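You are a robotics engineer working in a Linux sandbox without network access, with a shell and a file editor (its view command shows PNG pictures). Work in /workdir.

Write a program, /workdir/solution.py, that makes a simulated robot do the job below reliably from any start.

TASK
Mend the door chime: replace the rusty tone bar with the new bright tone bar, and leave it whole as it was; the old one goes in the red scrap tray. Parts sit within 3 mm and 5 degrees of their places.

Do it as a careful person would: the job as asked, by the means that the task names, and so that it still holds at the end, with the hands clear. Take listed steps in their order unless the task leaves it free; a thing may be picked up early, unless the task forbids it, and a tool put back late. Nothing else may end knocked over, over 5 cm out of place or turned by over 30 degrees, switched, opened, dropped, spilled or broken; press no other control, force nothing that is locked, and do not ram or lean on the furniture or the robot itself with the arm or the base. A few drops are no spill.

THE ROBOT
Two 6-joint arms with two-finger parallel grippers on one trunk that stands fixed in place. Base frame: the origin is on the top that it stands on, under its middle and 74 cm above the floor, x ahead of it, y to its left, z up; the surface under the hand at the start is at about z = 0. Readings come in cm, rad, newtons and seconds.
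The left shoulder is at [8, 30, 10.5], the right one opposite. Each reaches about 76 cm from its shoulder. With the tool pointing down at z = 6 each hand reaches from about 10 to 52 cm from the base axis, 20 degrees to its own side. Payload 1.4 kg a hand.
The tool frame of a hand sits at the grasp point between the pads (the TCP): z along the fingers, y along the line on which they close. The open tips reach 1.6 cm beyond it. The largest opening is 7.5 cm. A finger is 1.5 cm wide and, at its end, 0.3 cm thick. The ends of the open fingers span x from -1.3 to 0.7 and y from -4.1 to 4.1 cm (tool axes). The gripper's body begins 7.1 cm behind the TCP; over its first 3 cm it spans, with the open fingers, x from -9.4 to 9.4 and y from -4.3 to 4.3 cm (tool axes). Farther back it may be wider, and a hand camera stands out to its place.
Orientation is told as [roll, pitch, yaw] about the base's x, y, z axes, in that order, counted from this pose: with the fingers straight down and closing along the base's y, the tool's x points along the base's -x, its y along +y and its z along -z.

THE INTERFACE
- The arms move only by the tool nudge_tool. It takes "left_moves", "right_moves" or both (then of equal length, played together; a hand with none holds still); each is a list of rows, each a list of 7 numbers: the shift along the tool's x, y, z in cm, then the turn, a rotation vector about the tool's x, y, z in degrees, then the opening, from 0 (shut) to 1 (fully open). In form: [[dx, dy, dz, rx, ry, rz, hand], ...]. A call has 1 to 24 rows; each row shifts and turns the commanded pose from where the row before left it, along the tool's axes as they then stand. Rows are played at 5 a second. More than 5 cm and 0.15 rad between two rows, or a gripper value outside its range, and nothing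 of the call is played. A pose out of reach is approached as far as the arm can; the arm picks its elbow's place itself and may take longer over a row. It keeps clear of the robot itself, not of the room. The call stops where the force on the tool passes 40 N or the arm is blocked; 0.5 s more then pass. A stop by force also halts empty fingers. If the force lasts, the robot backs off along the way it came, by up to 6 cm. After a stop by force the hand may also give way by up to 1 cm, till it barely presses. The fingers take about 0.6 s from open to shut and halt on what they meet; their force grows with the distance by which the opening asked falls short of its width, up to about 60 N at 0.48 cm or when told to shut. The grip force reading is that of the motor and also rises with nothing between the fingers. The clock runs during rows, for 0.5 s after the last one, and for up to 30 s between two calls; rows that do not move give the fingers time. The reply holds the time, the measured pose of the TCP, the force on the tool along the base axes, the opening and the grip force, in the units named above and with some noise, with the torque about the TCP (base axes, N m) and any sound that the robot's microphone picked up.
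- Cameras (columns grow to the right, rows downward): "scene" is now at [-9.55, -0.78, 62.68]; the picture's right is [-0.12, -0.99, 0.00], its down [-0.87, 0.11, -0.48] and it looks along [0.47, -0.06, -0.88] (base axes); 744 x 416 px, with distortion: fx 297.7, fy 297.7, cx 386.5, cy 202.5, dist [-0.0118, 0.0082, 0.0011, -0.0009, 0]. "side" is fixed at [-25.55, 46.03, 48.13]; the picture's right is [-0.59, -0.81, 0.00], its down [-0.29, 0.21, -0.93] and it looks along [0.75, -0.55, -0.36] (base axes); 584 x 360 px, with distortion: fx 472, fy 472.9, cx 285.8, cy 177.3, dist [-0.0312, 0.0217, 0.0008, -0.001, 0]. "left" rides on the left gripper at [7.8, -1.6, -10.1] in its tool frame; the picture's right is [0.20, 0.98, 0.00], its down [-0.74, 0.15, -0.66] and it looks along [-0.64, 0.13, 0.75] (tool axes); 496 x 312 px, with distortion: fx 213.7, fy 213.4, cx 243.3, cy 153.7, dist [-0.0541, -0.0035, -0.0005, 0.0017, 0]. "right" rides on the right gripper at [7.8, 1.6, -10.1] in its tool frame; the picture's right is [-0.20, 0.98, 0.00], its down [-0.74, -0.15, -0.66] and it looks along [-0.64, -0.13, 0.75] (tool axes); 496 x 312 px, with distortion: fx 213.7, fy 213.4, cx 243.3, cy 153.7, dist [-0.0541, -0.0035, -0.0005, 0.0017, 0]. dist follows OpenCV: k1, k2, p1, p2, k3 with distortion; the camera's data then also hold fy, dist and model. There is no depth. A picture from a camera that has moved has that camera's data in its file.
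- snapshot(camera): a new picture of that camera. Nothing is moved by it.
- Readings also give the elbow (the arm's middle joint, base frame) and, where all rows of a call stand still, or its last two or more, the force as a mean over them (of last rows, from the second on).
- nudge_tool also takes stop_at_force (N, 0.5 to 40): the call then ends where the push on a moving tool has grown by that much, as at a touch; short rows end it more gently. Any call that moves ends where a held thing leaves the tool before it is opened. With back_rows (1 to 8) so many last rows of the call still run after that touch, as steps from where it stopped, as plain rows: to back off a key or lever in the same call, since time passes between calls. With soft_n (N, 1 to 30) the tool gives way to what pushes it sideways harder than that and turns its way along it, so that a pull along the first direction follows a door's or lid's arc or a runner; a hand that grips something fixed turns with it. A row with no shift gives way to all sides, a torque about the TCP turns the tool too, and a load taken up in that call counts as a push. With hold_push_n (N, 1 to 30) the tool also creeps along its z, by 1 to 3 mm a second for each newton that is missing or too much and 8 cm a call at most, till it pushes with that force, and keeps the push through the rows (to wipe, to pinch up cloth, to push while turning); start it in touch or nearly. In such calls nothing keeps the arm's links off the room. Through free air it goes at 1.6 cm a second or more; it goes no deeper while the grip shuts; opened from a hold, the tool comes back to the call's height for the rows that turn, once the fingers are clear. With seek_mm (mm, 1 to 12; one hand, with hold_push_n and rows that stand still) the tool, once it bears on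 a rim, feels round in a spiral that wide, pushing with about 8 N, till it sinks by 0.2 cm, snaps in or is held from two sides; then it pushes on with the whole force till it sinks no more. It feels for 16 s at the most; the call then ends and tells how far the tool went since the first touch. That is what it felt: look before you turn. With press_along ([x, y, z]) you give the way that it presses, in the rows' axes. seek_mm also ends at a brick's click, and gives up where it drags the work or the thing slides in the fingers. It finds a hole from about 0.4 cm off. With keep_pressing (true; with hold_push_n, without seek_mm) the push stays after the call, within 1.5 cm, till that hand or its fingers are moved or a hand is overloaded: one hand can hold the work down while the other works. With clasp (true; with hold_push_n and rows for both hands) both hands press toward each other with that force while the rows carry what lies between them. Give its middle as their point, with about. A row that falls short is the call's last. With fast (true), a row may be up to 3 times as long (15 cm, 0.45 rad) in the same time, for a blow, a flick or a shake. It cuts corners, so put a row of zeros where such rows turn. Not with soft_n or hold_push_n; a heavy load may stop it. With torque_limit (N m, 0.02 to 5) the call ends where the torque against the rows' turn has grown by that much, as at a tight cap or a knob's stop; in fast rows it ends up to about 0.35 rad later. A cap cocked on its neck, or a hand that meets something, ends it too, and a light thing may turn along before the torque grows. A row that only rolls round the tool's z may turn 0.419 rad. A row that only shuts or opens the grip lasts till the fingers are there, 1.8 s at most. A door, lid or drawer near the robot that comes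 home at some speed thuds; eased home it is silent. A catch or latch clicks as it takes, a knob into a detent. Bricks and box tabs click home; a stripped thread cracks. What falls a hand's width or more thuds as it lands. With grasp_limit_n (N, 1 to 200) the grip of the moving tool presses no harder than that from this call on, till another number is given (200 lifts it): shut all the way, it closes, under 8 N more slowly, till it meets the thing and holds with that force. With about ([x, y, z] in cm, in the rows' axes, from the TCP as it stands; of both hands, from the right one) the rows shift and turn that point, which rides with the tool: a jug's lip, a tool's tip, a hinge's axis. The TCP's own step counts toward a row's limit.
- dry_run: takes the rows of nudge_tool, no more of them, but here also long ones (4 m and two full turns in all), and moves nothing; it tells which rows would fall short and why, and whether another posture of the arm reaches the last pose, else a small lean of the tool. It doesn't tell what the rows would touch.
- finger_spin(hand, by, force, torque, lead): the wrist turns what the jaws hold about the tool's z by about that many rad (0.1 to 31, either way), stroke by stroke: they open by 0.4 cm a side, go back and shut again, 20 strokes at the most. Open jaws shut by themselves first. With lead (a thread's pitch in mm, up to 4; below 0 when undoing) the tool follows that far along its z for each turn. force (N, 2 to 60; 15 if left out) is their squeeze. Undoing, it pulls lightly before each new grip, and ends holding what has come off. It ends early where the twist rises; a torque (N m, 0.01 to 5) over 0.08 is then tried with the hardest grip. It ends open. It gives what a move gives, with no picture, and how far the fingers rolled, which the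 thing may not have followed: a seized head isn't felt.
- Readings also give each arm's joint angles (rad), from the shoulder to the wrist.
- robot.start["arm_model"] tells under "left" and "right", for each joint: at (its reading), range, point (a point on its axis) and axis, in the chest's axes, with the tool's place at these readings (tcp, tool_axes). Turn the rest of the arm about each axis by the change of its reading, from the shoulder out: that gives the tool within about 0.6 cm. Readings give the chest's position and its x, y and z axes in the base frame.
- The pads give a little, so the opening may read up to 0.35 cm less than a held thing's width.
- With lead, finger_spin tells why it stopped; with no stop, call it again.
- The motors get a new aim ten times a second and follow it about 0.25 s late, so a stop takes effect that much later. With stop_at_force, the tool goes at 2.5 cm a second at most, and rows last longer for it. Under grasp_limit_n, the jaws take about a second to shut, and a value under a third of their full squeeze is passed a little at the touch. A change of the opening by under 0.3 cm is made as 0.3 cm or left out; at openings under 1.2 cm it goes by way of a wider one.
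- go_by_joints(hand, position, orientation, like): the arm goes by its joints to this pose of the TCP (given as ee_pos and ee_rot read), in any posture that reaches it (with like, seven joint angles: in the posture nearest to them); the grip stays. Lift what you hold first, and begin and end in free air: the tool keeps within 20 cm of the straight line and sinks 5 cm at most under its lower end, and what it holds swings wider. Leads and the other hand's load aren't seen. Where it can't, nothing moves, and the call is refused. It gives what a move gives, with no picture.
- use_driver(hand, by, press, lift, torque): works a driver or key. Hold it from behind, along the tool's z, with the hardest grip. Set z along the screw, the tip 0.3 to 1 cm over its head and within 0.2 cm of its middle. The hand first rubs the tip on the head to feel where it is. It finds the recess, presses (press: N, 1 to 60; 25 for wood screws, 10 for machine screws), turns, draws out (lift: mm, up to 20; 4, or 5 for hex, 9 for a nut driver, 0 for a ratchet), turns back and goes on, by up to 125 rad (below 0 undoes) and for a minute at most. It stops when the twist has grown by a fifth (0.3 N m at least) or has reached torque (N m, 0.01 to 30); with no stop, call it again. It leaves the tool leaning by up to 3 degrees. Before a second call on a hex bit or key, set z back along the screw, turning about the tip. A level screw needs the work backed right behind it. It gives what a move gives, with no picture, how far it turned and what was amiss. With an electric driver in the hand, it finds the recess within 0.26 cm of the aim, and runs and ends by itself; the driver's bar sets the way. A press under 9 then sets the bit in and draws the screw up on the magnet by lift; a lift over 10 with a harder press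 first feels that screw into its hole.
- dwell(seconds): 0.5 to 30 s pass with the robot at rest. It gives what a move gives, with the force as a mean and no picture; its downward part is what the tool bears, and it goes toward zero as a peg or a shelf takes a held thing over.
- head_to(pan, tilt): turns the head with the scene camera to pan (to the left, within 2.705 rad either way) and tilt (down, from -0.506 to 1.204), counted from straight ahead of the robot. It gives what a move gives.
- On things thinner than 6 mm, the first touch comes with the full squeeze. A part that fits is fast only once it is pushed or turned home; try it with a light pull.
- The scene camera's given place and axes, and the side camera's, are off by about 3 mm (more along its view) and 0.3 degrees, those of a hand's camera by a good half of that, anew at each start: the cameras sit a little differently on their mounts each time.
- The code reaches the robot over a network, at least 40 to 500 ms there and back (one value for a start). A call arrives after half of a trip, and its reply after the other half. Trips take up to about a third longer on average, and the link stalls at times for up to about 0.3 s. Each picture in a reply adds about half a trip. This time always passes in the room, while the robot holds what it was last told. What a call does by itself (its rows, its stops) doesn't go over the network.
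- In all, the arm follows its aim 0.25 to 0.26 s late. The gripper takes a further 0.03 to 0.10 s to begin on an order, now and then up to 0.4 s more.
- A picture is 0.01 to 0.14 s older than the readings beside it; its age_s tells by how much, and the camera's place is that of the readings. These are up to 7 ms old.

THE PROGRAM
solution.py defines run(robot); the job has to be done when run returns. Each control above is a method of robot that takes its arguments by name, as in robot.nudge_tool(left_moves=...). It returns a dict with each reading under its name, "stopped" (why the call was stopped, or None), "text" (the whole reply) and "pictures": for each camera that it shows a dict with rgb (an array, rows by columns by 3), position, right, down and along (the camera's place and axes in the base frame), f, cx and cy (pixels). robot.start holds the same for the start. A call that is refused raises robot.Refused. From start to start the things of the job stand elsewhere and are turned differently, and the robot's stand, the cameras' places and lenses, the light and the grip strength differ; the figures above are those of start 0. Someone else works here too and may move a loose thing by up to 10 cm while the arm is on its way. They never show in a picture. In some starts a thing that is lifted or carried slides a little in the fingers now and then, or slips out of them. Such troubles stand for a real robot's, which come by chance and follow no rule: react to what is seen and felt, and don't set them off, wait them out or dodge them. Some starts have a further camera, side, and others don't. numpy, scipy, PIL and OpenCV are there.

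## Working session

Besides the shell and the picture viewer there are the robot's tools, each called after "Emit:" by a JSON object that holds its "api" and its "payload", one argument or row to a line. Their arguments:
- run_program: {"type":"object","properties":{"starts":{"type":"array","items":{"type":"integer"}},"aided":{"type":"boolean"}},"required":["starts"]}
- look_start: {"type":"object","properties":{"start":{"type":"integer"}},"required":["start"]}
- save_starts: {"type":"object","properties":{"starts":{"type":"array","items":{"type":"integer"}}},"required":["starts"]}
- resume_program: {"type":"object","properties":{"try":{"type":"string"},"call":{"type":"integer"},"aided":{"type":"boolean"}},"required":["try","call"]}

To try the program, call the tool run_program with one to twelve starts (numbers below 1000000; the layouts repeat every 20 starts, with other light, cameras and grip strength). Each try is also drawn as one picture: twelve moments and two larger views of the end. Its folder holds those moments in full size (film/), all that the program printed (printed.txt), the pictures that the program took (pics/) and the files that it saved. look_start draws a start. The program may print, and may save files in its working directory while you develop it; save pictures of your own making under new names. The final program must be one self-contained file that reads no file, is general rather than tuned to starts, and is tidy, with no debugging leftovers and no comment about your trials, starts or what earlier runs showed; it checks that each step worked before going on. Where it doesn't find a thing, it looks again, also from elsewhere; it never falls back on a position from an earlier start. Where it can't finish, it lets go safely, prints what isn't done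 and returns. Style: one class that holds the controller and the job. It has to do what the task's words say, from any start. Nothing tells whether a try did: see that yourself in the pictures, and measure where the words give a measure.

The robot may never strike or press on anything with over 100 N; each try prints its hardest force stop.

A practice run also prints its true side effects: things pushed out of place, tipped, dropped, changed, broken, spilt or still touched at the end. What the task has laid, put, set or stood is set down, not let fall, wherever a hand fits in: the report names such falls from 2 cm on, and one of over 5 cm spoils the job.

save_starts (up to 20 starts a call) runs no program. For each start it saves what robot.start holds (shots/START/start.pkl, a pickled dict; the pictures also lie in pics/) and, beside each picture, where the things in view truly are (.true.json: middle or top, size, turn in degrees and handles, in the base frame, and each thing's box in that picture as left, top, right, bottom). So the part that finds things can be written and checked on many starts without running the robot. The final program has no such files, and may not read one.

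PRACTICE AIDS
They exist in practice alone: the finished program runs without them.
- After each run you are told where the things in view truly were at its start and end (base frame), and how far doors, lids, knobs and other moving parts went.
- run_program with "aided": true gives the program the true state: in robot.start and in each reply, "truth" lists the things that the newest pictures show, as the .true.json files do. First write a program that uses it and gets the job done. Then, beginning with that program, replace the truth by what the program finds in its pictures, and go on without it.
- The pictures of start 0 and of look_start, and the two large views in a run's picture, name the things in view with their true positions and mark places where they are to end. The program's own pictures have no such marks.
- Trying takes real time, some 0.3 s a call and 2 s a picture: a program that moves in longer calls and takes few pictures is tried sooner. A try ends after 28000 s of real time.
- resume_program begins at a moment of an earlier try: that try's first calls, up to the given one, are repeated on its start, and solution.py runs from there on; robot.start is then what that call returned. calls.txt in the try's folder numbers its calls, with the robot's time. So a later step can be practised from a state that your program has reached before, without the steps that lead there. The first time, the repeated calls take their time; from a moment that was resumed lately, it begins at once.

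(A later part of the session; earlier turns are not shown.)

```bash
cd /workdir && cat src/c_vision.py
```

```text
# -------------------------------------------------------------------------------------------------- vision

def make_view(picture):
    """A picture with its lens data; `camera` is the camera's pose, `free` masks out the robot's own hand."""
    axes = np.array([picture["right"], picture["down"], picture["along"]], float).T
    return Record(rgb=np.asarray(picture["rgb"], np.float32), free=np.ones(picture["rgb"].shape[:2], bool),
                  camera=pose(picture["position"], Rotation.from_matrix(axes).as_matrix()), gain=np.ones(3),
                  focal=np.array([picture["f"], picture.get("fy", picture["f"])]),
                  centre=np.array([picture["cx"], picture["cy"]]),
                  dist=np.array(picture.get("dist", np.zeros(5)), float))


def project(view, points):
    """Pixels of points given in the camera's frame."""
    z = np.maximum(points[..., 2], 0.5)
    x, y = np.clip(points[..., 0] / z, -1.7, 1.7), np.clip(points[..., 1] / z, -1.2, 1.2)
    k1, k2, p1, p2, k3 = view.dist
    r = x * x + y * y
    radial = 1 + r * (k1 + r * (k2 + r * k3))
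    bent = [x * radial + 2 * p1 * x * y + p2 * (r + 2 * x * x), y * radial + p1 * (r + 2 * y * y) + 2 * p2 * x * y]
    return np.stack(bent, -1) * view.focal + view.centre


def rays(view, pixels):
    """Lines of sight, in the camera's frame and scaled to depth 1."""
    K = np.array([[view.focal[0], 0, view.centre[0]], [0, view.focal[1], view.centre[1]], [0, 0, 1]])
    flat = cv2.undistortPoints(np.asarray(pixels, float).reshape(-1, 1, 2), K, view.dist)[:, 0]
    return np.c_[flat, np.ones(len(flat))]


def sample(image, pixels):
    """Values of an image at a two-dimensional array of pixels."""
    pixels = pixels.astype(np.float32)
    return cv2.remap(image, pixels[..., 0], pixels[..., 1], cv2.INTER_LINEAR, borderMode=cv2.BORDER_REPLICATE)


def in_sight(view, pixels, border=3):
    height, width = view.free.shape
    u, v = np.rint(pixels[..., 0]).astype(int), np.rint(pixels[..., 1]).astype(int)
    inside = (u >= border) & (u < width - border) & (v >= border) & (v < height - border)
    return inside & view.free[np.clip(v, 0, height - 1), np.clip(u, 0, width - 1)]


def mask_hand(view, mount, width):
    """Marks the pixels that the camera's own gripper covers."""
    covered = np.zeros(view.free.shape, np.uint8)
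    for hull in [PALM_HULL, *fingers(width)]:
        pixels = np.rint(project(view, apply(inv(mount), hull))).astype(np.int32)
        cv2.fillConvexPoly(covered, cv2.convexHull(pixels), 1)
    view.free = cv2.dilate(covered, np.ones((5, 5), np.uint8)) == 0


def cast(scene, sights):
    """Depth and colour of what each line of sight meets; scene holds (body, pose in the camera's frame)."""
    depth, colour = np.full(len(sights), np.inf), np.full((len(sights), 3), np.nan)
    for body, T in scene:
        eye, ray = inv(T)[:3, 3], sights @ T[:3, :3] + 1e-12
        for solid in body:
            a, b = (solid.low - eye) / ray, (solid.high - eye) / ray
            enter, leave = np.minimum(a, b), np.maximum(a, b)
            if solid.radius:
                off = (eye - (solid.low + solid.high) / 2)[:2]
                square, half = (ray[:, :2] ** 2).sum(1), ray[:, :2] @ off
                gap = half ** 2 - square * (off @ off - solid.radius ** 2)
                root = np.sqrt(np.maximum(gap, 0))
                enter[:, :2] = np.where(gap > 0, (-half - root) / square, np.inf)[:, None]
                leave[:, :2] = ((root - half) / square)[:, None]
            t = enter.max(1)
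            hit = (t > 0) & (t < leave.min(1)) & (t < depth)
            depth[hit] = t[hit]
            colour[hit] = solid.colour * np.where(enter[hit, 2] < t[hit], 0.8, 1.0)[:, None]
    return depth, colour


def segment(a, b, gap, weight):
    """Rows of (point, direction, weight) along a straight edge."""
    a, b = np.array(a, float), np.array(b, float)
    length = norm(b - a)
    count = int(np.clip(round(length / gap), 3, 40))
    share = (np.arange(count)[:, None] + 0.5) / count
    return np.c_[a + share * (b - a), np.tile(np.r_[(b - a) / length, weight], (count, 1))]


def outline(solid, eye, gap):
    """Rows of (point, direction, weight, shiny) along a solid's outline as seen from eye."""
    (x0, y0, z0), (x1, y1, z1) = solid.low, solid.high
    painted = z1 - z0 < 0.05
    rows = []
    if solid.radius:
        middle = (solid.low + solid.high)[:2] / 2
        to_eye = eye[:2] - middle
        for angle in np.linspace(0, 2 * np.pi, 28, endpoint=False):
            out = np.array([np.cos(angle), np.sin(angle)])
            near = to_eye @ out > solid.radius
            upper = to_eye @ out > -0.5 if painted else near != (eye[2] > z1)
            lower = not painted and near != (eye[2] < z0)
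            rows.append([[*(middle + solid.radius * out), z, -out[1], out[0], 0, weight]
                         for z, weight in ((z1, solid.top * upper), (z0, solid.foot * lower))])
        if not painted and norm(to_eye) > 1.2 * solid.radius:
            for side in (-1, 1):
                angle = np.arctan2(to_eye[1], to_eye[0]) + side * np.arccos(solid.radius / norm(to_eye))
                x, y = middle + solid.radius * np.array([np.cos(angle), np.sin(angle)])
                rows.append(segment((x, y, z0), (x, y, z1), gap / 3, solid.top))
    else:
        ring = [(x0, y0), (x1, y0), (x1, y1), (x0, y1), (x0, y0)]
        for i, near in enumerate([eye[1] < y0, eye[0] > x1, eye[1] > y1, eye[0] < x0]):
            z, weight = (z0, solid.foot) if near and not painted and not solid.shiny else (z1, solid.top)
            rows.append(segment((*ring[i], z), (*ring[i + 1], z), gap, weight))
    rows = np.vstack(rows)
    return np.c_[rows, np.full(len(rows), solid.shiny)]


def edge_pixels(view, T, points, directions):
    """Pixels of edge points, and the unit vectors along and across the edge there."""
    pixels = project(view, apply(T, points))
    along = project(view, apply(T, points + 0.01 * directions)) - pixels
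    along /= norm(along, axis=1)[:, None] + 1e-12
    return pixels, along, along[:, ::-1] * [1, -1]


def visible_edges(view, body, T, others, gap_px=7):
    """The edge points of a body that should show, each with the way the colour should change across it."""
    gap = gap_px * max(norm(T[:3, 3]), 12) / view.focal[0]
    rows = np.vstack([outline(solid, inv(T)[:3, 3], gap) for solid in body if solid.top])
    pixels, _, across = edge_pixels(view, T, rows[:, :3], rows[:, 3:6])
    depth = apply(T, rows[:, :3])[:, 2]
    keep = in_sight(view, pixels) & (depth > 2) & (rows[:, 6] > 0)
    rows, pixels, across, depth = rows[keep], pixels[keep], across[keep], depth[keep]
    change = np.zeros((len(rows), 3))
    if len(rows):
        sights = rays(view, np.vstack([pixels, pixels + 0.6 * across, pixels - 0.6 * across]))
        met, colour = cast([(body, T), *others], sights)
        _, one_side, other_side = np.split(colour, 3)
        change, grey = one_side - other_side, one_side + other_side
        hue = change - grey * ((change * grey).sum(1) / (grey * grey).sum(1))[:, None]
        change = np.where((norm(hue, axis=1) > np.maximum(0.65 * norm(change, axis=1), 35))[:, None], hue, change)
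        change = np.where(rows[:, 7:], 50, change) * (met[:len(rows)] > depth - 0.15)[:, None]
    keep = norm(change, axis=1) > 35
    return Record(points=rows[keep, :3], directions=rows[keep, 3:6], weights=rows[keep, 6], shiny=rows[keep, 7] > 0,
                  change=change[keep] / norm(change[keep], axis=1)[:, None])


def contrast(edges, change):
    """How strongly colour changes, given for each edge point along the last axis but one, speak for that edge."""
    return np.where(edges.shiny, 0.8 * norm(change, axis=-1), (change * edges.change).sum(-1))


def edge_offsets(view, edges, T, reach):
    """For each edge point: how many pixels across it the picture's edge lies, and how clear that is (0 to 1)."""
    pixels, along, across = edge_pixels(view, T, edges.points, edges.directions)
    steps = np.arange(-reach - 2.5, reach + 2.6, 0.5)
    lines = pixels[:, None] + steps[None, :, None] * across[:, None]
    colours = sum(sample(view.rgb, lines + shift * along[:, None]) for shift in (-1.2, 0, 1.2)) / 3
    taps = np.arange(-4, 5) * 0.5
    kernel = taps * np.exp(-taps ** 2)
    change = cv2.filter2D(colours, -1, (kernel / (kernel @ taps))[None].astype(np.float32))[:, 4:-4]
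    slope = contrast(edges, change.transpose(1, 0, 2)).T
    steps, middle = steps[5:-5], slope[:, 1:-1]
    peak = (middle > slope[:, :-2]) & (middle >= slope[:, 2:])
    merit = peak * np.sqrt(np.maximum(middle, 0)) * np.exp(-0.5 * (steps / (1.2 * reach)) ** 2)
    best, row = merit.argmax(1), np.arange(len(merit))
    a, b, c = slope[row, best], slope[row, best + 1], slope[row, best + 2]
    found = (merit.max(1) > 0) & (b > 3.5)
    offsets = found * (steps[best] + 0.25 * (a - c) / np.minimum(a - 2 * b + c, -1e-6))
    found &= in_sight(view, pixels + offsets[:, None] * across)
    return pixels, across, offsets, found * np.clip(b / 15, 0, 1)


def refine(view, edges_at, T0, pivot, cov, x=None, reaches=(6, 4, 2.5, 1.5, 1.5)):
    """Fits the pose T0 (camera's frame) to the picture's edges by a twist x about pivot, with prior covariance cov."""
    x = np.zeros(6) if x is None else x.copy()
    rest, prior = inv(pivot) @ T0, inv(cov)
    for turn, reach in enumerate(reaches):
        T = pivot @ twist(x) @ rest
        if turn in (0, 2):
            edges = edges_at(T)
        if len(edges.points) < 6:
            return Record(T=T0, x=np.zeros(6), cov=cov, score=0.0, ends=0.0, support=0.0)
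        pixels, across, offsets, clear = edge_offsets(view, edges, T, reach)
        moved = [project(view, apply(pivot @ twist(x + 1e-4 * unit) @ rest, edges.points)) for unit in np.eye(6)]
        J = ((np.array(moved) - pixels) * across).sum(2).T / 1e-4
        step = np.zeros(6)
        for scale in np.array([0.7, 0.45, 0.3, 0.3]) * reach:
            weights = clear * edges.weights / (1 + ((offsets - J @ step) / scale) ** 2) ** 2 / 0.6 ** 2
            information = J.T @ (J * weights[:, None]) + prior
            step = np.linalg.solve(information, J.T @ (weights * offsets) - prior @ x)
        x += step
    matched = (clear > 0) & (abs(offsets - J @ step) < 1)
    support, crosswise = edges.weights @ matched, edges.weights * edges.directions[:, 0] ** 2
    return Record(T=pivot @ twist(x) @ rest, x=x, cov=inv(information), score=support / edges.weights.sum(),
                  ends=crosswise @ matched / (crosswise.sum() + 0.5), support=support, edges=edges, matched=matched)


def fit(view, body, T0, pivot, cov, others=(), count=1200):
    """Like refine, for a body that may lie well off T0: a random search within cov gives the starting points."""
    def edges_at(T, gap_px=7):
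        return visible_edges(view, body, T, others, gap_px)

    starts = [np.zeros(6)]
    edges = edges_at(T0, 12)
    if len(edges.points) >= 6:
        root, random = np.linalg.cholesky(cov), np.random.default_rng(0)
        points = apply(inv(pivot) @ T0, edges.points)
        across = edge_pixels(view, T0, edges.points, edges.directions)[2]
        draws = random.normal(size=(count, 6))
        for blur, scatter, survivors in ((4, 0.3, 60), (2.5, 0.12, 30), (1.5, 0, 0)):
            image, x = cv2.GaussianBlur(view.rgb, (0, 0), 0.8 * blur), draws @ root.T
            turns = Rotation.from_rotvec(x[:, 3:]).as_matrix()
            pixels = project(view, apply(pivot, points @ turns.transpose(0, 2, 1) + x[:, None, :3]))
            change = sample(image, pixels + blur * across) - sample(image, pixels - blur * across)
            merit = (np.tanh(contrast(edges, change) / 40) * in_sight(view, pixels)) @ edges.weights
            draws = draws[np.argsort(0.004 * (draws ** 2).sum(1) - merit / edges.weights.sum())]
            if survivors:
                draws = np.repeat(draws[:survivors], count // survivors, 0) + scatter * random.normal(size=(count, 6))
        starts += list(draws[:30:10] @ root.T)
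    fits = [refine(view, edges_at, T0, pivot, cov, x) for x in starts]
    return max(fits, key=lambda one: one.score * min(1, one.support / 15) - 0.004 * one.x @ inv(cov) @ one.x)


def finger_edges(width):
    """The outline of both fingers, for finding how a hand camera sits on its mount."""
    rows = np.vstack([segment(*((ends + [0, width / 2, 0]) * [1, side, 1])[::side], 0.25, 1.0)
                      for side in (-1, 1) for ends in FINGER_EDGES])
    return Record(points=rows[:, :3], directions=rows[:, 3:6], weights=4 * rows[:, 6], shiny=False,
                  change=np.full((len(rows), 3), 3 ** -0.5))


def colour_gain(view, scene):
    """How much brighter each colour channel is than in the models."""
    height, width = view.free.shape
    pixels = np.stack(np.meshgrid(np.arange(6, width, 12), np.arange(6, height, 12)), -1)[view.free[6::12, 6::12]]
    depth, expected = cast(scene, rays(view, pixels))
    known = np.isfinite(depth) & (expected[:, 0] >= expected[:, 2] - 10)
    if known.sum() < 20:
        return np.ones(3)
    return np.median((view.rgb[pixels[known, 1], pixels[known, 0]] + 5) / (expected[known] + 5), axis=0)


def likeness(colours, model, tint_spread=0.2):
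    """From 0 to 1, how well colours fit a model's colour, which may lie in shadow."""
    off = np.log(colours + 12) - np.log(np.asarray(model) + 12.0)
    shade = off.mean(-1)
    tint = ((off - shade[..., None]) ** 2).sum(-1)
    return np.nan_to_num(np.exp(-tint / (2 * tint_spread ** 2) - (shade + 0.1) ** 2 / (2 * 0.4 ** 2)))


def colour_share(view, colour, points, scene):
    """For each point, from 0 to 1: how much the picture shows that colour there rather than the scene's."""
    points = apply(inv(view.camera), points)
    pixels = project(view, points)
    colours = sample(cv2.GaussianBlur(view.rgb, (0, 0), 0.7), pixels) / view.gain
    behind = cast([(body, inv(view.camera) @ T) for body, T in scene], points.reshape(-1, 3))[1]
    alike = likeness(colours, colour)
    alike /= alike + likeness(colours, behind.reshape(colours.shape)) + 0.15
    return np.where(in_sight(view, pixels) & (points[..., 2] > 2), alike, np.nan)


def open_end(view, T):
    """Above 0 if the picture speaks for a keeper at T having its hole where the model has it, below 0 if against."""
    T = inv(view.camera) @ T
    facing = T[:3, 2] @ T[:3, 3] / norm(T[:3, 3])
    angles = np.linspace(0, 2 * np.pi, 12, endpoint=False)
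    circle = np.c_[np.cos(angles), np.sin(angles), np.zeros(12)]
    pixels = project(view, apply(T, np.array([0.14 * circle, 0.55 * circle]) + (facing < 0) * 2 * KEEPER_MIDDLE))
    if abs(facing) < 0.5 or not in_sight(view, pixels).all():
        return 0.0
    middle, rim = sample(cv2.GaussianBlur(view.rgb, (0, 0), 0.7), pixels).mean(2) + 3
    return facing * (0.72 - middle.min() / np.median(rim))


def grid(middle, radius, cell):
    axis = np.arange(-int(radius / cell), int(radius / cell) + 1) * cell
    return np.stack(np.meshgrid(middle[0] + axis, middle[1] + axis, indexing="ij"), -1)


def peaks(score, places, apart, count=4):
    """Indices of the highest scores that lie that far apart."""
    found = []
    while len(found) < count and score.max() > 0.15:
        found.append(np.unravel_index(score.argmax(), score.shape))
        score = score * (norm(places - places[found[-1]], axis=-1) > apart)
    return found


def sweep(view, plan, scene, middle, radius):
    """Likely poses, best first, of a thing with that box's colour and outline resting on the scene near middle."""
    half = (plan.high - plan.low)[:2] / 2
    cell, rim = np.clip(half[0] / 5, 0.2, 0.5), max(0.7, 0.25 * half[0])
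    reach = norm(half) + 1.4 * rim + cell
    places, kernel_places = grid(middle, radius + reach, cell), grid((0, 0), reach, cell)
    level = top_level(scene, places)
    alike = np.nan_to_num(colour_share(view, plan.colour, np.dstack([places, level + plan.high[2]]), scene), nan=0.25)
    yaws, scores = np.radians(np.arange(-90, 90, 5)), []
    for yaw in yaws:
        beyond = (abs(kernel_places @ flat_pose(yaw=yaw)[:2, :2]) - half).max(-1)
        inner, ring = beyond < 0, (beyond > 0.4 * rim) & (beyond < 1.4 * rim)
        kernel = inner / inner.sum() - ring / ring.sum()
        scores.append(cv2.filter2D(alike.astype(np.float32), -1, kernel.astype(np.float32)))
    score, best_yaw = np.max(scores, 0) * (norm(places - middle[:2], axis=-1) < radius), np.argmax(scores, 0)
    return [flat_pose((*places[at], level[at]), yaws[best_yaw[at]])
            for at in peaks(score, places, max(1.5 * half[0], 0.5 * half[1]))]


def slate_lit(view):
    """A copy of a view with its greenish parts brightened: in shadow, rubber differs from slate by tint alone."""
    red, green, _ = cv2.split(cv2.GaussianBlur(view.rgb, (0, 0), 1.2) / view.gain.astype(np.float32))
    return Record(**{**vars(view), "rgb": view.rgb + np.clip(1100 * (green - red) / (green + 12), 0, 130)[..., None]})


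def dark_spots(view, board, scene, middle, radius):
    """Likely places, best first, of a keeper's middle: unexplained dark spots that stand out to nearly all sides."""
    places = grid(middle, radius, 0.25)
    points = np.dstack([places, top_level(scene, places) + KEEPER_MIDDLE[2]])
    seen = apply(inv(view.camera), points)
    sights = seen / norm(seen, axis=-1)[..., None]
    across = np.cross(sights, (0, 1, 0))
    across /= norm(across, axis=-1)[..., None]
    ways = [across * np.cos(angle) + np.cross(sights, across) * np.sin(angle) for angle in np.arange(12) * np.pi / 6]

    def ring(picture, size):
        image = cv2.GaussianBlur(picture.rgb, (0, 0), 0.9) / view.gain.astype(np.float32)
        return np.array([sample(image, project(view, seen + size * way)) for way in ways])

    change = np.log(ring(slate_lit(view), 1.35) + 12) - np.log(ring(slate_lit(view), 0.45).mean(0) + 12)
    shade = change.mean(-1)
    stands_out = np.percentile(np.maximum(shade, 0) + 2 * norm(change - shade[..., None], axis=-1), 20, axis=0)
    depth, expected = cast([(body, inv(view.camera) @ T) for body, T in scene], seen.reshape(-1, 3))
    unexplained = ((depth > 1) & ~(expected.max(1) <= max(RUBBER))).reshape(shade.shape[1:])
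    alike = likeness(ring(view, 0.45), RUBBER, 0.05 + 0.003 * norm(seen, axis=-1))
    score = np.tanh(3 * stands_out) * np.sqrt(alike.mean(0)) * unexplained
    score *= in_sight(view, project(view, seen)) & (seen[..., 2] > 2) & in_work_area(board, points)
    return [points[at] for at in peaks(score, places, 2.0, 6)]


# ---------------------------------------------------------------------------------------------- arm model

def forward(model, chest, joints):
    """The tool's pose at these joint readings, its Jacobian in the tool's axes, and each joint's share of sag."""
    T, points, axes = chest, [], []
    for at, point, axis, angle in zip(model["at"], model["point"], model["axis"], joints):
        points.append(apply(T, point))
        axes.append(T[:3, :3] @ axis)
        turn = Rotation.from_rotvec(np.array(axis) * (angle - at)).as_matrix()
        T = T @ pose(point - turn @ point, turn)
    T = T @ pose(model["tcp"], Rotation.from_matrix(np.array(model["tool_axes"]).T).as_matrix())
    swing = np.cross(axes, T[:3, 3] - np.array(points))
    return T, np.c_[swing @ T[:3, :3], axes @ T[:3, :3]].T, -swing[:, 2] / 30


def inverse(model, chest, goal, joints, spare):
    """Joint readings, spare rad inside their ranges, that bring the tool nearest to goal, and by how far (cm, with
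    turns counted in) they miss it. At the end of a range the tool leans rather than leave its place."""
    low, high = np.array(model["range"], float).T
    low, high = low + spare * (high > low), high - spare * (high > low)
    weights = np.array([1, 1, 1, 12, 12, 12.0])
    for _ in range(40):
        T, J, _ = forward(model, chest, joints)
        miss, J = untwist(inv(T) @ goal) * weights, J * weights[:, None] * (high > low)
        for _ in range(2):
            step = np.linalg.solve(J.T @ J + np.eye(len(joints)), J.T @ miss)
            J *= np.where(step > 0, joints < high, joints > low)
        before, joints = joints, np.clip(joints + step / max(1, abs(step).max() / 0.4), low, high)
        if abs(joints - before).max() < 2e-4:
            break
    return joints, norm(miss)


def error_map(model, chest, joints):
    """How joint offsets, sag, a shift of the base, one of the tool and loose play move the tool off its reading."""
    T, J, sag = forward(model, chest, joints)
    return np.c_[J, J * sag, np.r_[T[:3, :3].T, np.zeros((3, 3))], np.eye(6), np.eye(6)]


STIFFNESS = np.array([8000, 8000, 8000, 8000, 1000, 1000, 1000.0])  # of the joints, in N cm per rad
MOST_YIELD = 0.18  # rad; a joint that lags more counts as blocked
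PLAY = spread((0.06, 0.06, 0.05), (0.12, 0.12, 0.12))
ERROR_PRIOR = np.diag(np.r_[[0.03] * 7, [0.015] * 7, [0.7] * 3, [0.25] * 3, [0.004] * 3, np.sqrt(np.diag(PLAY))] ** 2)
```

```bash
cd /workdir && sed -n 1,450p src/d_job.py
```

```text
# ------------------------------------------------------------------------------------------------- the job

class ChimeRepair:
    """The controller of both arms and the job. A step that does not work raises RuntimeError."""

    FULL_OPENING, FULL_GRIP, SOFT_GRIP = 7.5, 200, 22
    LIGHT_PULL, FIRM_PUSH, HARDEST = 12, 20, 34
    HEADING = {"right": np.pi / 2, "left": -np.pi / 2}
    BENDS = (0.8, 0)  # of the elbow, wanted and least: near full stretch the readings are unreliable
    ATTEMPTS = 12

    def __init__(self, robot):
        self.robot, self.state, self.heard = robot, robot.start, ""
        self.chest = pose(self.state["chest position"], np.array(self.state["chest axes"]).T)
        self.arms = {hand: self.new_arm(hand) for hand in self.HEADING}
        self.board = self.chime = None
        self.cover = self.new_thing("cover", COVER, (0, 0, COVER_SEAT), 3.6, COVER_ROOF + 0.25, entry=0.8, snaps=True)
        self.keepers = [self.new_thing("keeper", KEEPER, (BAR_X, y, KEEPER_SEAT), 1.6, 0.45,
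                                       entry=PIN_TOP - KEEPER_SEAT, snaps=True) for y in (PIN_Y, -PIN_Y)]
        self.rusty, self.bright = [self.new_thing(name, body, (BAR_X, 0, BAR_SEAT), 2.2, -0.35, PIN_TOP - BAR_SEAT)
                                   for name, body in (("rusty bar", RUSTY_BAR), ("bright bar", BRIGHT_BAR))]
        self.tray = self.new_thing("scrap tray", TRAY)
        self.things = [self.cover, *self.keepers, self.rusty, self.bright, self.tray]

    @staticmethod
    def new_thing(name, body, seat=(0, 0, 0), width=0.0, grip_level=0.0, entry=0.0, snaps=False):
        """seat is its place in the chime, entry how far above that it is free, T its pose as last known."""
        height = max(solid.high[2] for solid in body)
        plan = Record(**{**vars(body[0]), "high": np.r_[body[0].high[:2], min(height, COVER_ROOF)]})
        return Record(name=name, body=body, plan=plan, height=height, seat=np.array(seat, float), width=width,
                      grip_level=grip_level, entry=entry, snaps=snaps, small=body is KEEPER, thin=height < 1,
                      T=None, seated=False, fallen=False, in_hand=None, as_gripped=None, parking=None, missed=[])

    def new_arm(self, hand):
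        view = make_view(self.robot.start["pictures"][hand])
        told_mount = inv(self.reading(hand)) @ view.camera
        return Record(model=self.state["arm_model"][hand], aim=self.reading(hand), held=None, resting=False,
                      rest=np.array([31, -43 * np.sin(self.HEADING[hand]), 14]), opening=self.state[hand + "_width"],
                      told_mount=told_mount, mount=told_mount, mount_cov=spread((0.1, 0.1, 0.25), (0.15, 0.15, 0.15)),
                      error=np.zeros(len(ERROR_PRIOR)), error_cov=ERROR_PRIOR.copy(), grip_width=0.0)

    def note(self, *words):
        pass

    # ---- where the hands are

    def reading(self, hand):
        axes = Rotation.from_euler("xyz", self.state[hand + "_ee_rot"]).as_matrix() @ FINGERS_DOWN
        return pose(self.state[hand + "_ee_pos"], axes)

    def lead(self, hand):
        """How far the commanded pose is ahead of the tool; it grows with the load."""
        return norm((self.arms[hand].aim - self.reading(hand))[:3, 3])

    def error_map(self, hand, joints=None):
        joints = self.state[hand + "_joint angles"] if joints is None else joints
        return error_map(self.arms[hand].model, self.chest, joints)

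    def tool(self, hand):
        """The tool's true pose, as far as it is known."""
        return self.reading(hand) @ twist(self.error_map(hand) @ self.arms[hand].error)

    def solve(self, hand, goal, spare=0.02):
        """The reading at which the tool truly stands nearest to goal, how far it falls short, and the elbow's bend."""
        arm = self.arms[hand]
        joints = np.r_[self.state[hand + "_joint angles"][:-1], 0]
        for _ in range(2):
            reading = goal @ inv(twist(self.error_map(hand, joints) @ arm.error))
            joints, miss = inverse(arm.model, self.chest, reading, joints, spare)
        return forward(arm.model, self.chest, joints)[0], miss, joints[3]

    def reaches(self, hand, goal, lift=0, least_bend=0):
        """Whether the arm gets to goal and to that much above it, clear of itself and of what is beside the board."""
        shoulder, hull = apply(self.chest, self.arms[hand].model["point"][1]), apply(goal, CAMERA_HULL)
        if norm((goal[:3, 3] - shoulder)[:2]) < 16 or (top_level([(KEEP_OUT, self.board)], hull) > hull[:, 2]).any():
            return False
        postures = (self.solve(hand, raised(goal, height), 0.04) for height in {lift, 0})
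        return all(miss < 0.05 and bend > least_bend for _, miss, bend in postures)

    def scene(self, *but):
        """The board, the chime and all things of known place."""
        things = [(thing.body, thing.T) for thing in self.things if not any(thing is other for other in but)]
        return [(body, T) for body, T in [(BOARD, self.board), (CHIME, self.chime), *things] if T is not None]

    # ---- moving

    def play(self, hand, aims, step, **options):
        """Leads the commanded pose through aims in straight lines."""
        arm = self.arms[hand]
        opening = float(np.clip(arm.opening / self.FULL_OPENING, 0, 1))
        path, at = [], arm.aim
        for aim in aims:
            x = untwist(inv(at) @ aim)
            count = int(max(1, np.ceil(norm(x[:3]) / step), np.ceil(norm(x[3:]) / 0.12)))
            path += [at @ twist(x * (i + 1) / count) for i in range(count)]
            at = aim
        for first in range(0, len(path), 24):
            rows, before = [], self.reading(hand)
            for aim in path[first:first + 24]:
                x = untwist(inv(at if rows else arm.aim) @ aim)
                rows.append([*x[:3].tolist(), *np.degrees(x[3:]).tolist(), opening])
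                at = aim
            self.state = self.robot.nudge_tool(**{hand + "_moves": rows}, **options)
            self.heard += self.state.get("heard") or ""
            short = "out of reach" in self.state["text"]
            arm.aim = self.reading(hand) if self.state["stopped"] or short else at
            self.loosen(arm, norm((self.reading(hand) - before)[:3, 3]))
            if arm.held:
                self.check_hold(hand)
            if self.state["stopped"] or short and norm((path[-1] - arm.aim)[:3, 3]) > 1:
                raise RuntimeError(f"the {hand} hand was stopped")

    @staticmethod
    def loosen(arm, distance):
        """The play in the joints is known only until the arm moves on."""
        keep = np.r_[np.ones(len(arm.error) - 6), np.full(6, np.exp(-0.1 - distance))]
        arm.error *= keep
        arm.error_cov *= np.outer(keep, keep)
        arm.error_cov[-6:, -6:] += (1 - keep[-1] ** 2) * PLAY

    def holds(self, hand):
        return self.state[hand + "_width"] > 0.4 * self.arms[hand].grip_width

    def on_edge(self, hand, thing):
        """Whether the fingers have a loose bar by its faces; its pose is then rolled to suit."""
        if not thing.thin or thing.seated or abs(self.state[hand + "_width"] - BAR_THICKNESS) > 0.15:
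            return False
        thing.T = rolled(thing.plan, thing.T, np.copysign(np.pi / 2, roll_of(thing.T)))
        return True

    def check_hold(self, hand):
        arm = self.arms[hand]
        thing, left = arm.held, "left the tool" in (self.state["stopped"] or "")
        thing.T = self.tool(hand) @ thing.in_hand
        if self.holds(hand) and not left:
            return
        if not left and self.on_edge(hand, thing):
            arm.grip_width = self.state[hand + "_width"]
            thing.in_hand = thing.as_gripped = inv(self.tool(hand)) @ thing.T
            raise RuntimeError(f"the {thing.name} has rolled over in the fingers")
        arm.held, thing.fallen = None, True
        level = top_level(self.scene(thing), thing.T[:3, 3])
        thing.T = flat_pose((*thing.T[:2, 3], min(level, thing.T[2, 3])), yaw_of(thing.T))
        raise RuntimeError(f"the {thing.name} slipped out of the fingers")

    def check_way(self, hand):
        """Gives way where the arm has met something."""
        if self.lead(hand) > 1.7:
            self.play(hand, [self.reading(hand)], 1.0)
            self.arms[hand].aim = self.reading(hand)
            raise RuntimeError(f"the {hand} hand met something on its way")

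    def move(self, hand, *goals, step=1.0):
        """Takes the tool through true poses in free air."""
        self.play(hand, [self.solve(hand, goal)[0] for goal in goals], step)
        self.note("move", hand, goals[-1][:3, 3])
        self.check_way(hand)

    def shift(self, hand, by, step=0.5):
        """Shifts the commanded pose, in the base's axes."""
        self.play(hand, [pose(by) @ self.arms[hand].aim], step)

    def steer(self, hand, goal, by, step):
        """Shifts the commanded pose and turns it so that the tool comes nearer to the axes of goal."""
        aim = self.arms[hand].aim
        turn = Rotation.from_matrix(goal[:3, :3] @ self.tool(hand)[:3, :3].T) ** 0.7
        self.play(hand, [pose(aim[:3, 3] + by, turn.as_matrix() @ aim[:3, :3])], step)

    def settle(self, hand, goal, within):
        """Creeps against the joints' friction until the tool is at goal."""
        for _ in range(6):
            now = self.tool(hand)
            off = (goal - now)[:3, 3]
            off[2] *= abs(off[2]) > 0.15
            if norm(off) < within and norm(untwist(inv(now) @ goal)[3:]) < 0.1 * within + 0.005:
                break
            self.steer(hand, goal, 0.9 * off, 0.5)
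            self.check_way(hand)
        self.note("settled", hand, goal[:3, 3])
        if norm((goal - self.tool(hand))[:3, 3]) > 1:
            raise RuntimeError(f"the {hand} hand does not get there")

    def sink(self, hand, goal, step=0.4):
        """Lowers the tool in line with goal until it is there or something bears it."""
        arm = self.arms[hand]
        free_aim = arm.aim
        for _ in range(40):
            off = (goal - self.tool(hand))[:3, 3]
            if off[2] > -0.07:
                return
            down = np.clip(-0.8 * off[2], 0.15, step)
            self.shift(hand, (*np.clip(0.7 * off[:2], -0.3, 0.3), -down))
            self.note("sink", hand, goal[:3, 3])
            if (goal - self.tool(hand))[2, 3] - off[2] > 0.4 * down:
                free_aim = arm.aim
            elif (free_aim - arm.aim)[2, 3] > 0.85:
                self.play(hand, [raised(free_aim, -0.15)], 0.5)
                return
        raise RuntimeError(f"the {hand} hand does not get down")

    def push(self, hand, force, until=lambda: False):
        """Builds up a push straight down, or a pull if force is below 0; returns the aim that takes it back."""
        start, aim, way = self.tool(hand), self.arms[hand].aim, np.sign(force)
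        wanted = self.state[hand + "_contact_force"][2] + force
        while not until() and abs(self.arms[hand].aim - aim)[2, 3] < 10:
            missing = way * (wanted - self.state[hand + "_contact_force"][2])
            if missing < 1:
                break
            aside = 0.5 * (start - self.tool(hand))[:2, 3]
            self.steer(hand, start, (*aside, -way * np.clip(missing / 8, 0.3, 0.7)), 0.3)
            self.note("push" if way > 0 else "pull", hand, *[self.state[h + "_contact_force"][2] for h in self.arms])
        return aim

    def bear_down(self, hand, force, until=lambda: False):
        """Presses with the fingertips on what lies just under them; returns the aim that takes the push back.

        Each joint is led by as much as it yields to an upright force, so that the tips do not slide."""
        arm, joints = self.arms[hand], self.state[hand + "_joint angles"]
        slack, wanted = arm.aim, self.state[hand + "_contact_force"][2] + force
        T, J, _ = forward(arm.model, self.chest, joints)
        yields = -J.T @ np.r_[T[2, :3], np.cross(FINGERTIP, T[2, :3])] / STIFFNESS
        load, most = 0.0, min(force + 10, MOST_YIELD / abs(yields).max())
        while load < most and not until() and self.state[hand + "_contact_force"][2] < wanted - 1:
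            load = min(load + np.clip(wanted - self.state[hand + "_contact_force"][2], 2, 6), most)
            led = forward(arm.model, self.chest, joints + load * yields)[0]
            self.play(hand, [raised(slack, -0.7) @ inv(T) @ led], 0.5)
            self.note("push", hand, load, *[self.state[h + "_contact_force"][2] for h in self.arms])
        return slack

    def travel(self, hand, goal):
        """Goes to goal on a path that clears everything, a held thing no higher than it has to be."""
        arm = self.arms[hand]
        now = self.tool(hand)
        points = np.vstack([*fingers(max(arm.opening, self.state[hand + "_width"])), CAMERA_HULL])
        if arm.held:
            low, high = arm.held.plan.low, arm.held.plan.high
            grid = product(*(np.linspace(a, b, int((b - a) / 2.5) + 2) for a, b in zip(low, high)))
            points = np.vstack([points, apply(arm.held.in_hand, list(grid))])
        distance, angle = norm((goal - now)[:2, 3]), norm(untwist(inv(now) @ goal)[3:])
        step, margin = (1.5, 2.1) if arm.held else (2.5, 2.5)
        way = [between(now, goal, share) for share in np.linspace(0, 1, int(max(distance / step, angle / 0.1)) + 2)]
        swept = np.array([apply(T, points) for T in way])
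        heights = np.array([T[2, 3] for T in way])
        lowest = heights + margin + (top_level(self.scene(arm.held), swept, 1.3) - swept[..., 2]).max(1)
        lowest = np.minimum(np.maximum.accumulate(lowest), np.maximum.accumulate(lowest[::-1])[::-1])
        way = [raised(T, lift) for T, lift in zip(way, np.maximum(lowest - heights, 0))]
        self.move(hand, *(way if distance > 1 or angle > 0.1 else []), goal, step=1.05 * step)

    def withdraw(self, hand):
        """Takes a hand out of the way."""
        arm = self.arms[hand]
        if not arm.resting:
            turned = self.tool(hand) if arm.held else hand_pose(arm.rest, self.HEADING[hand], 10)
            self.travel(hand, pose(arm.rest, turned[:3, :3]))
            arm.resting = True

    def bring(self, hand, goal):
        """Travels to goal once the other hand is out of the way."""
        for other in self.arms:
            if other != hand:
                self.withdraw(other)
        self.arms[hand].resting = False
        self.travel(hand, goal)

    def go(self, hand, goal):
        """Takes the hand to goal and returns a picture from there."""
        self.bring(hand, goal)
        return self.look(hand)

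    def set_jaws(self, hand, opening, squeeze=FULL_GRIP):
        arm = self.arms[hand]
        arm.opening = opening
        self.play(hand, [arm.aim], 1.0, grasp_limit_n=squeeze)

    # ---- looking

    def snapshot(self, camera):
        reply = self.robot.snapshot(camera=camera)
        self.heard += reply.get("heard") or ""
        return make_view(reply["pictures"][camera])

    def surroundings(self, view, *but):
        """The scene in the camera's frame."""
        return [(body, inv(view.camera) @ T) for body, T in self.scene(*but)]

    def fit_bench(self, view, pivot, cov):
        """Fits the chime with the parts that are latched on it, and with the board unless it has moved on that."""
        latched = [thing for thing in self.things if thing.seated and thing is not self.bright]
        body = CHIME + [solid for thing in latched for solid in shifted(thing.body, thing.seat)]
        body += BOARD if self.chime is self.board else []
        found = fit(view, body, inv(view.camera) @ self.chime, pivot, cov, self.surroundings(view, *latched)[2:])
        found.good = found.score > 0.6 and found.support > 15 or found.score > 0.5 and found.support > 75
        return found

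    def calibrate(self, hand, view):
        """Finds how the camera sits on the hand from where the fingers show."""
        arm = self.arms[hand]
        edges = finger_edges(self.state[hand + "_width"])
        found = refine(view, lambda T: edges, inv(arm.mount), np.eye(4), arm.mount_cov, reaches=(6, 4, 3, 2, 1.5, 1.5))
        if found.score > 0.7:
            arm.mount, arm.mount_cov = inv(found.T), found.cov

    def look(self, hand):
        """A picture from the hand, whose true pose is told from the bench in it."""
        arm = self.arms[hand]
        view = self.snapshot(hand)
        mask_hand(view, arm.mount, self.state[hand + "_width"])
        reading, A = view.camera @ inv(arm.told_mount), self.error_map(hand)
        error, cov = A @ arm.error, A @ arm.error_cov @ A.T
        view.camera = reading @ twist(error) @ arm.mount
        if arm.held:
            arm.held.T = view.camera @ inv(arm.mount) @ arm.held.in_hand
        bench = self.fit_bench(view, inv(arm.mount), cov)
        if bench.good:
            gain = arm.error_cov @ A.T @ inv(cov)
            arm.error += gain @ (untwist(twist(error) @ inv(twist(bench.x))) - error)
            arm.error_cov -= gain @ (cov - bench.cov) @ gain.T
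            view.camera = reading @ twist(A @ arm.error) @ arm.mount
        view.gain = colour_gain(view, self.surroundings(view))
        self.note("look", hand, view, bench)
        if bench.support > 15 and not bench.good:
            self.follow_chime(view)
        if arm.held:
            self.see_held(hand, view)
        return view

    def overview(self):
        """A picture from the head, with both hands out of the way."""
        for hand in self.arms:
            self.withdraw(hand)
        view = self.snapshot("scene")
        bench = self.fit_bench(view, np.eye(4), spread((0.6, 0.6, 0.8), (0.5, 0.5, 0.5)))
        if bench.good:
            view.camera = self.chime @ inv(bench.T)
        view.gain = colour_gain(view, self.surroundings(view))
        self.note("look", "scene", view, bench)
        self.spot_tray(view)
        return view

    def fit_thing(self, thing, view, guess, shifts, degrees):
        """Fits a thing near guess; its leeway is given in level axes about its middle."""
        middle = flat_pose(apply(guess, (0, 0, thing.height / 2)), yaw_of(guess))
        on_slate = thing.small and abs(middle[2, 3] - thing.height / 2 - PLATE_TOP) < 0.3
        found = fit(slate_lit(view) if on_slate else view, thing.body, inv(view.camera) @ guess,
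                    inv(view.camera) @ middle, spread(shifts, degrees), self.surroundings(view, thing))
        found.pose = view.camera @ found.T
        self.note("see", thing, view, found)
        return found

    def see_held(self, hand, view):
        """Finds how the held thing sits between the fingers. One picture cannot tell the distance of a small
        thing, so that is taken to slide only downward."""
        arm = self.arms[hand]
        thing, tool = arm.held, view.camera @ inv(arm.mount)
        leeway = ((0.05, 0.04, 0.25), (0.3, 0.3, 0.3)) if thing.small else ((0.1, 0.25, 0.25), (4, 1, 1.5))
        found = self.fit_thing(thing, view, tool @ thing.as_gripped, *leeway)
        if found.score > 0.55:
            thing.in_hand = inv(tool) @ found.pose
        thing.T = tool @ thing.in_hand

    def see(self, thing, view, guess, slack=0.4, least=0.7):
        """Looks for a resting thing close to guess; says whether at least that share of its outline is there."""
        rise, lean = (0.02, 0.2) if thing.small else (0.5 * slack, 2 * slack)
        found = self.fit_thing(thing, view, guess, (slack, slack, rise), (lean, lean, 8 * slack))
        if found.score > least and found.ends > 0.7 * least and found.support > 5:
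            thing.T = found.pose
            return True
        return False

    def plausible(self, thing, view, T):
        """Whether a thing at T lies in the work area and inside nothing else. A bar must also differ in colour from
        the brass one."""
        if not in_work_area(self.board, T[:3, 3]):
            return False
        if thing.small:
            middle, scene = apply(T, KEEPER_MIDDLE), self.scene(thing)
            keepers = [([solid for solid in body if solid.radius == thing.plan.radius], at) for body, at in scene]
            return top_level(scene, middle) < middle[2] + 0.6 and not top_level(keepers, middle)
        across, along = np.meshgrid((-0.6, 0.6), np.linspace(-0.8, 0.8, 13))
        top = apply(T, np.dstack([across, along, np.ones_like(along)]) * thing.plan.high)
        sunk = top_level(self.scene(thing), top) - top[..., 2] + thing.plan.high[2] - thing.grip_level
        share = colour_share(view, thing.plan.colour, top, self.scene(thing))
        least = 0.62 if thing is self.rusty else 0.2
        return sunk.max() < 1.0 and (not thing.thin or np.nansum(share) > least * np.isfinite(share).sum())

    def spot(self, thing, view, middle, radius):
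        """The likeliest poses, best first, of a thing that may lie anywhere and anyhow round middle."""
        def merit(found):
            return found.score + found.ends + 0.3 * np.log(found.support)

        scene, places = self.scene(thing), []
        if thing.small:
            leeway = (0.4, 0.4, 0.05), (0.3, 0.3, 15)
            choices = [keeper_poses(point, 4) for point in dark_spots(view, self.board, scene, middle, radius)]
        elif thing is self.tray:
            leeway = (1, 1, 0.05), (0.3, 0.3, 4)
            choices = [[T] for T in sweep(view, thing.plan, scene, middle, radius)]
        else:
            leeway = (1, 1, 0.8), (5, 5, 4)
            choices = [[T, *(at_rest(thing.plan, scene, T @ pose((0, slide, 0))) for slide in (0, -2, 2, -4, 4))]
                       for T in sweep(view, thing.plan, scene, middle, radius)]
        for poses in choices:
            fits = [self.fit_thing(thing, view, guess, *leeway) for guess in poses]
            fits = [one for one in fits if one.score > 0.65 and one.ends > 0.5 and one.support > 8]
            places += sorted((one for one in fits if self.plausible(thing, view, one.pose)), key=merit)[-1:]
        return [found.pose for found in sorted(places, key=merit)[::-1][:2]]

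    def spot_tray(self, view):
        self.tray.T = next(iter(self.spot(self.tray, view, self.chime[:3, 3], 40)), self.tray.T)

    def inspect(self, place, heights, beyond, heading=1.0, least_tilt=-10):
        """A picture of a place from the nearest free hand that gets its fingertips to one of those heights and that
        far beyond it, or None. heading is a share of the hand's usual one."""
        hands = sorted(self.arms, key=lambda hand: norm(self.arms[hand].rest[:2] - place[:2] + [0, 12]))
        for bend, hand, height, tilt in product(self.BENDS, hands, heights, range(least_tilt, 40, 10)):
            yaw = heading * self.HEADING[hand]
            goal = hand_pose(np.r_[place[:2] + beyond * np.array([np.cos(yaw), np.sin(yaw)]), height], yaw, tilt)
            if not self.arms[hand].held and self.reaches(hand, goal, 0, bend):
                self.arms[hand].opening = self.FULL_OPENING
                return self.look(hand) if self.tries(self.bring, hand, goal) else None
        return None

    def survey(self, thing, place):
        """Looks for a thing round a place from higher up."""
        view = self.inspect(place, (14, 11, 8), -3)
        return self.spot(thing, view, place, 20) if view else []

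    def guesses(self, thing):
        """Where to look for a thing: where it was, then wherever it shows from farther and farther away."""
        if thing.T is not None and (thing.small or not thing.fallen):
            yield thing.T
        last = (self.chime if thing.T is None else thing.T)[:3, 3]
        if thing is not self.tray:
            yield from self.survey(thing, last)
        yield from self.spot(thing, self.overview(), self.chime[:3, 3], 40)
        all_over = apply(self.board, list(product((6, -6), (-18, 0, 20), [0])))
        for place in [last + [4, 6, 0], last - [4, 6, 0], *all_over]:
            yield from self.survey(thing, place)

    def locate(self, thing, visit):
        """Finds a loose thing and ends over it; visit(T) takes a hand there and returns its picture."""
        for guess in self.guesses(thing):
            for _ in range(3):
                view = visit(guess)
                if view is None:
                    break
                if self.see(thing, view, guess, 0.6, 0.6) and self.plausible(thing, view, thing.T):
                    return
                guess = next(iter(self.spot(thing, view, guess[:3, 3], 14)), None)
```

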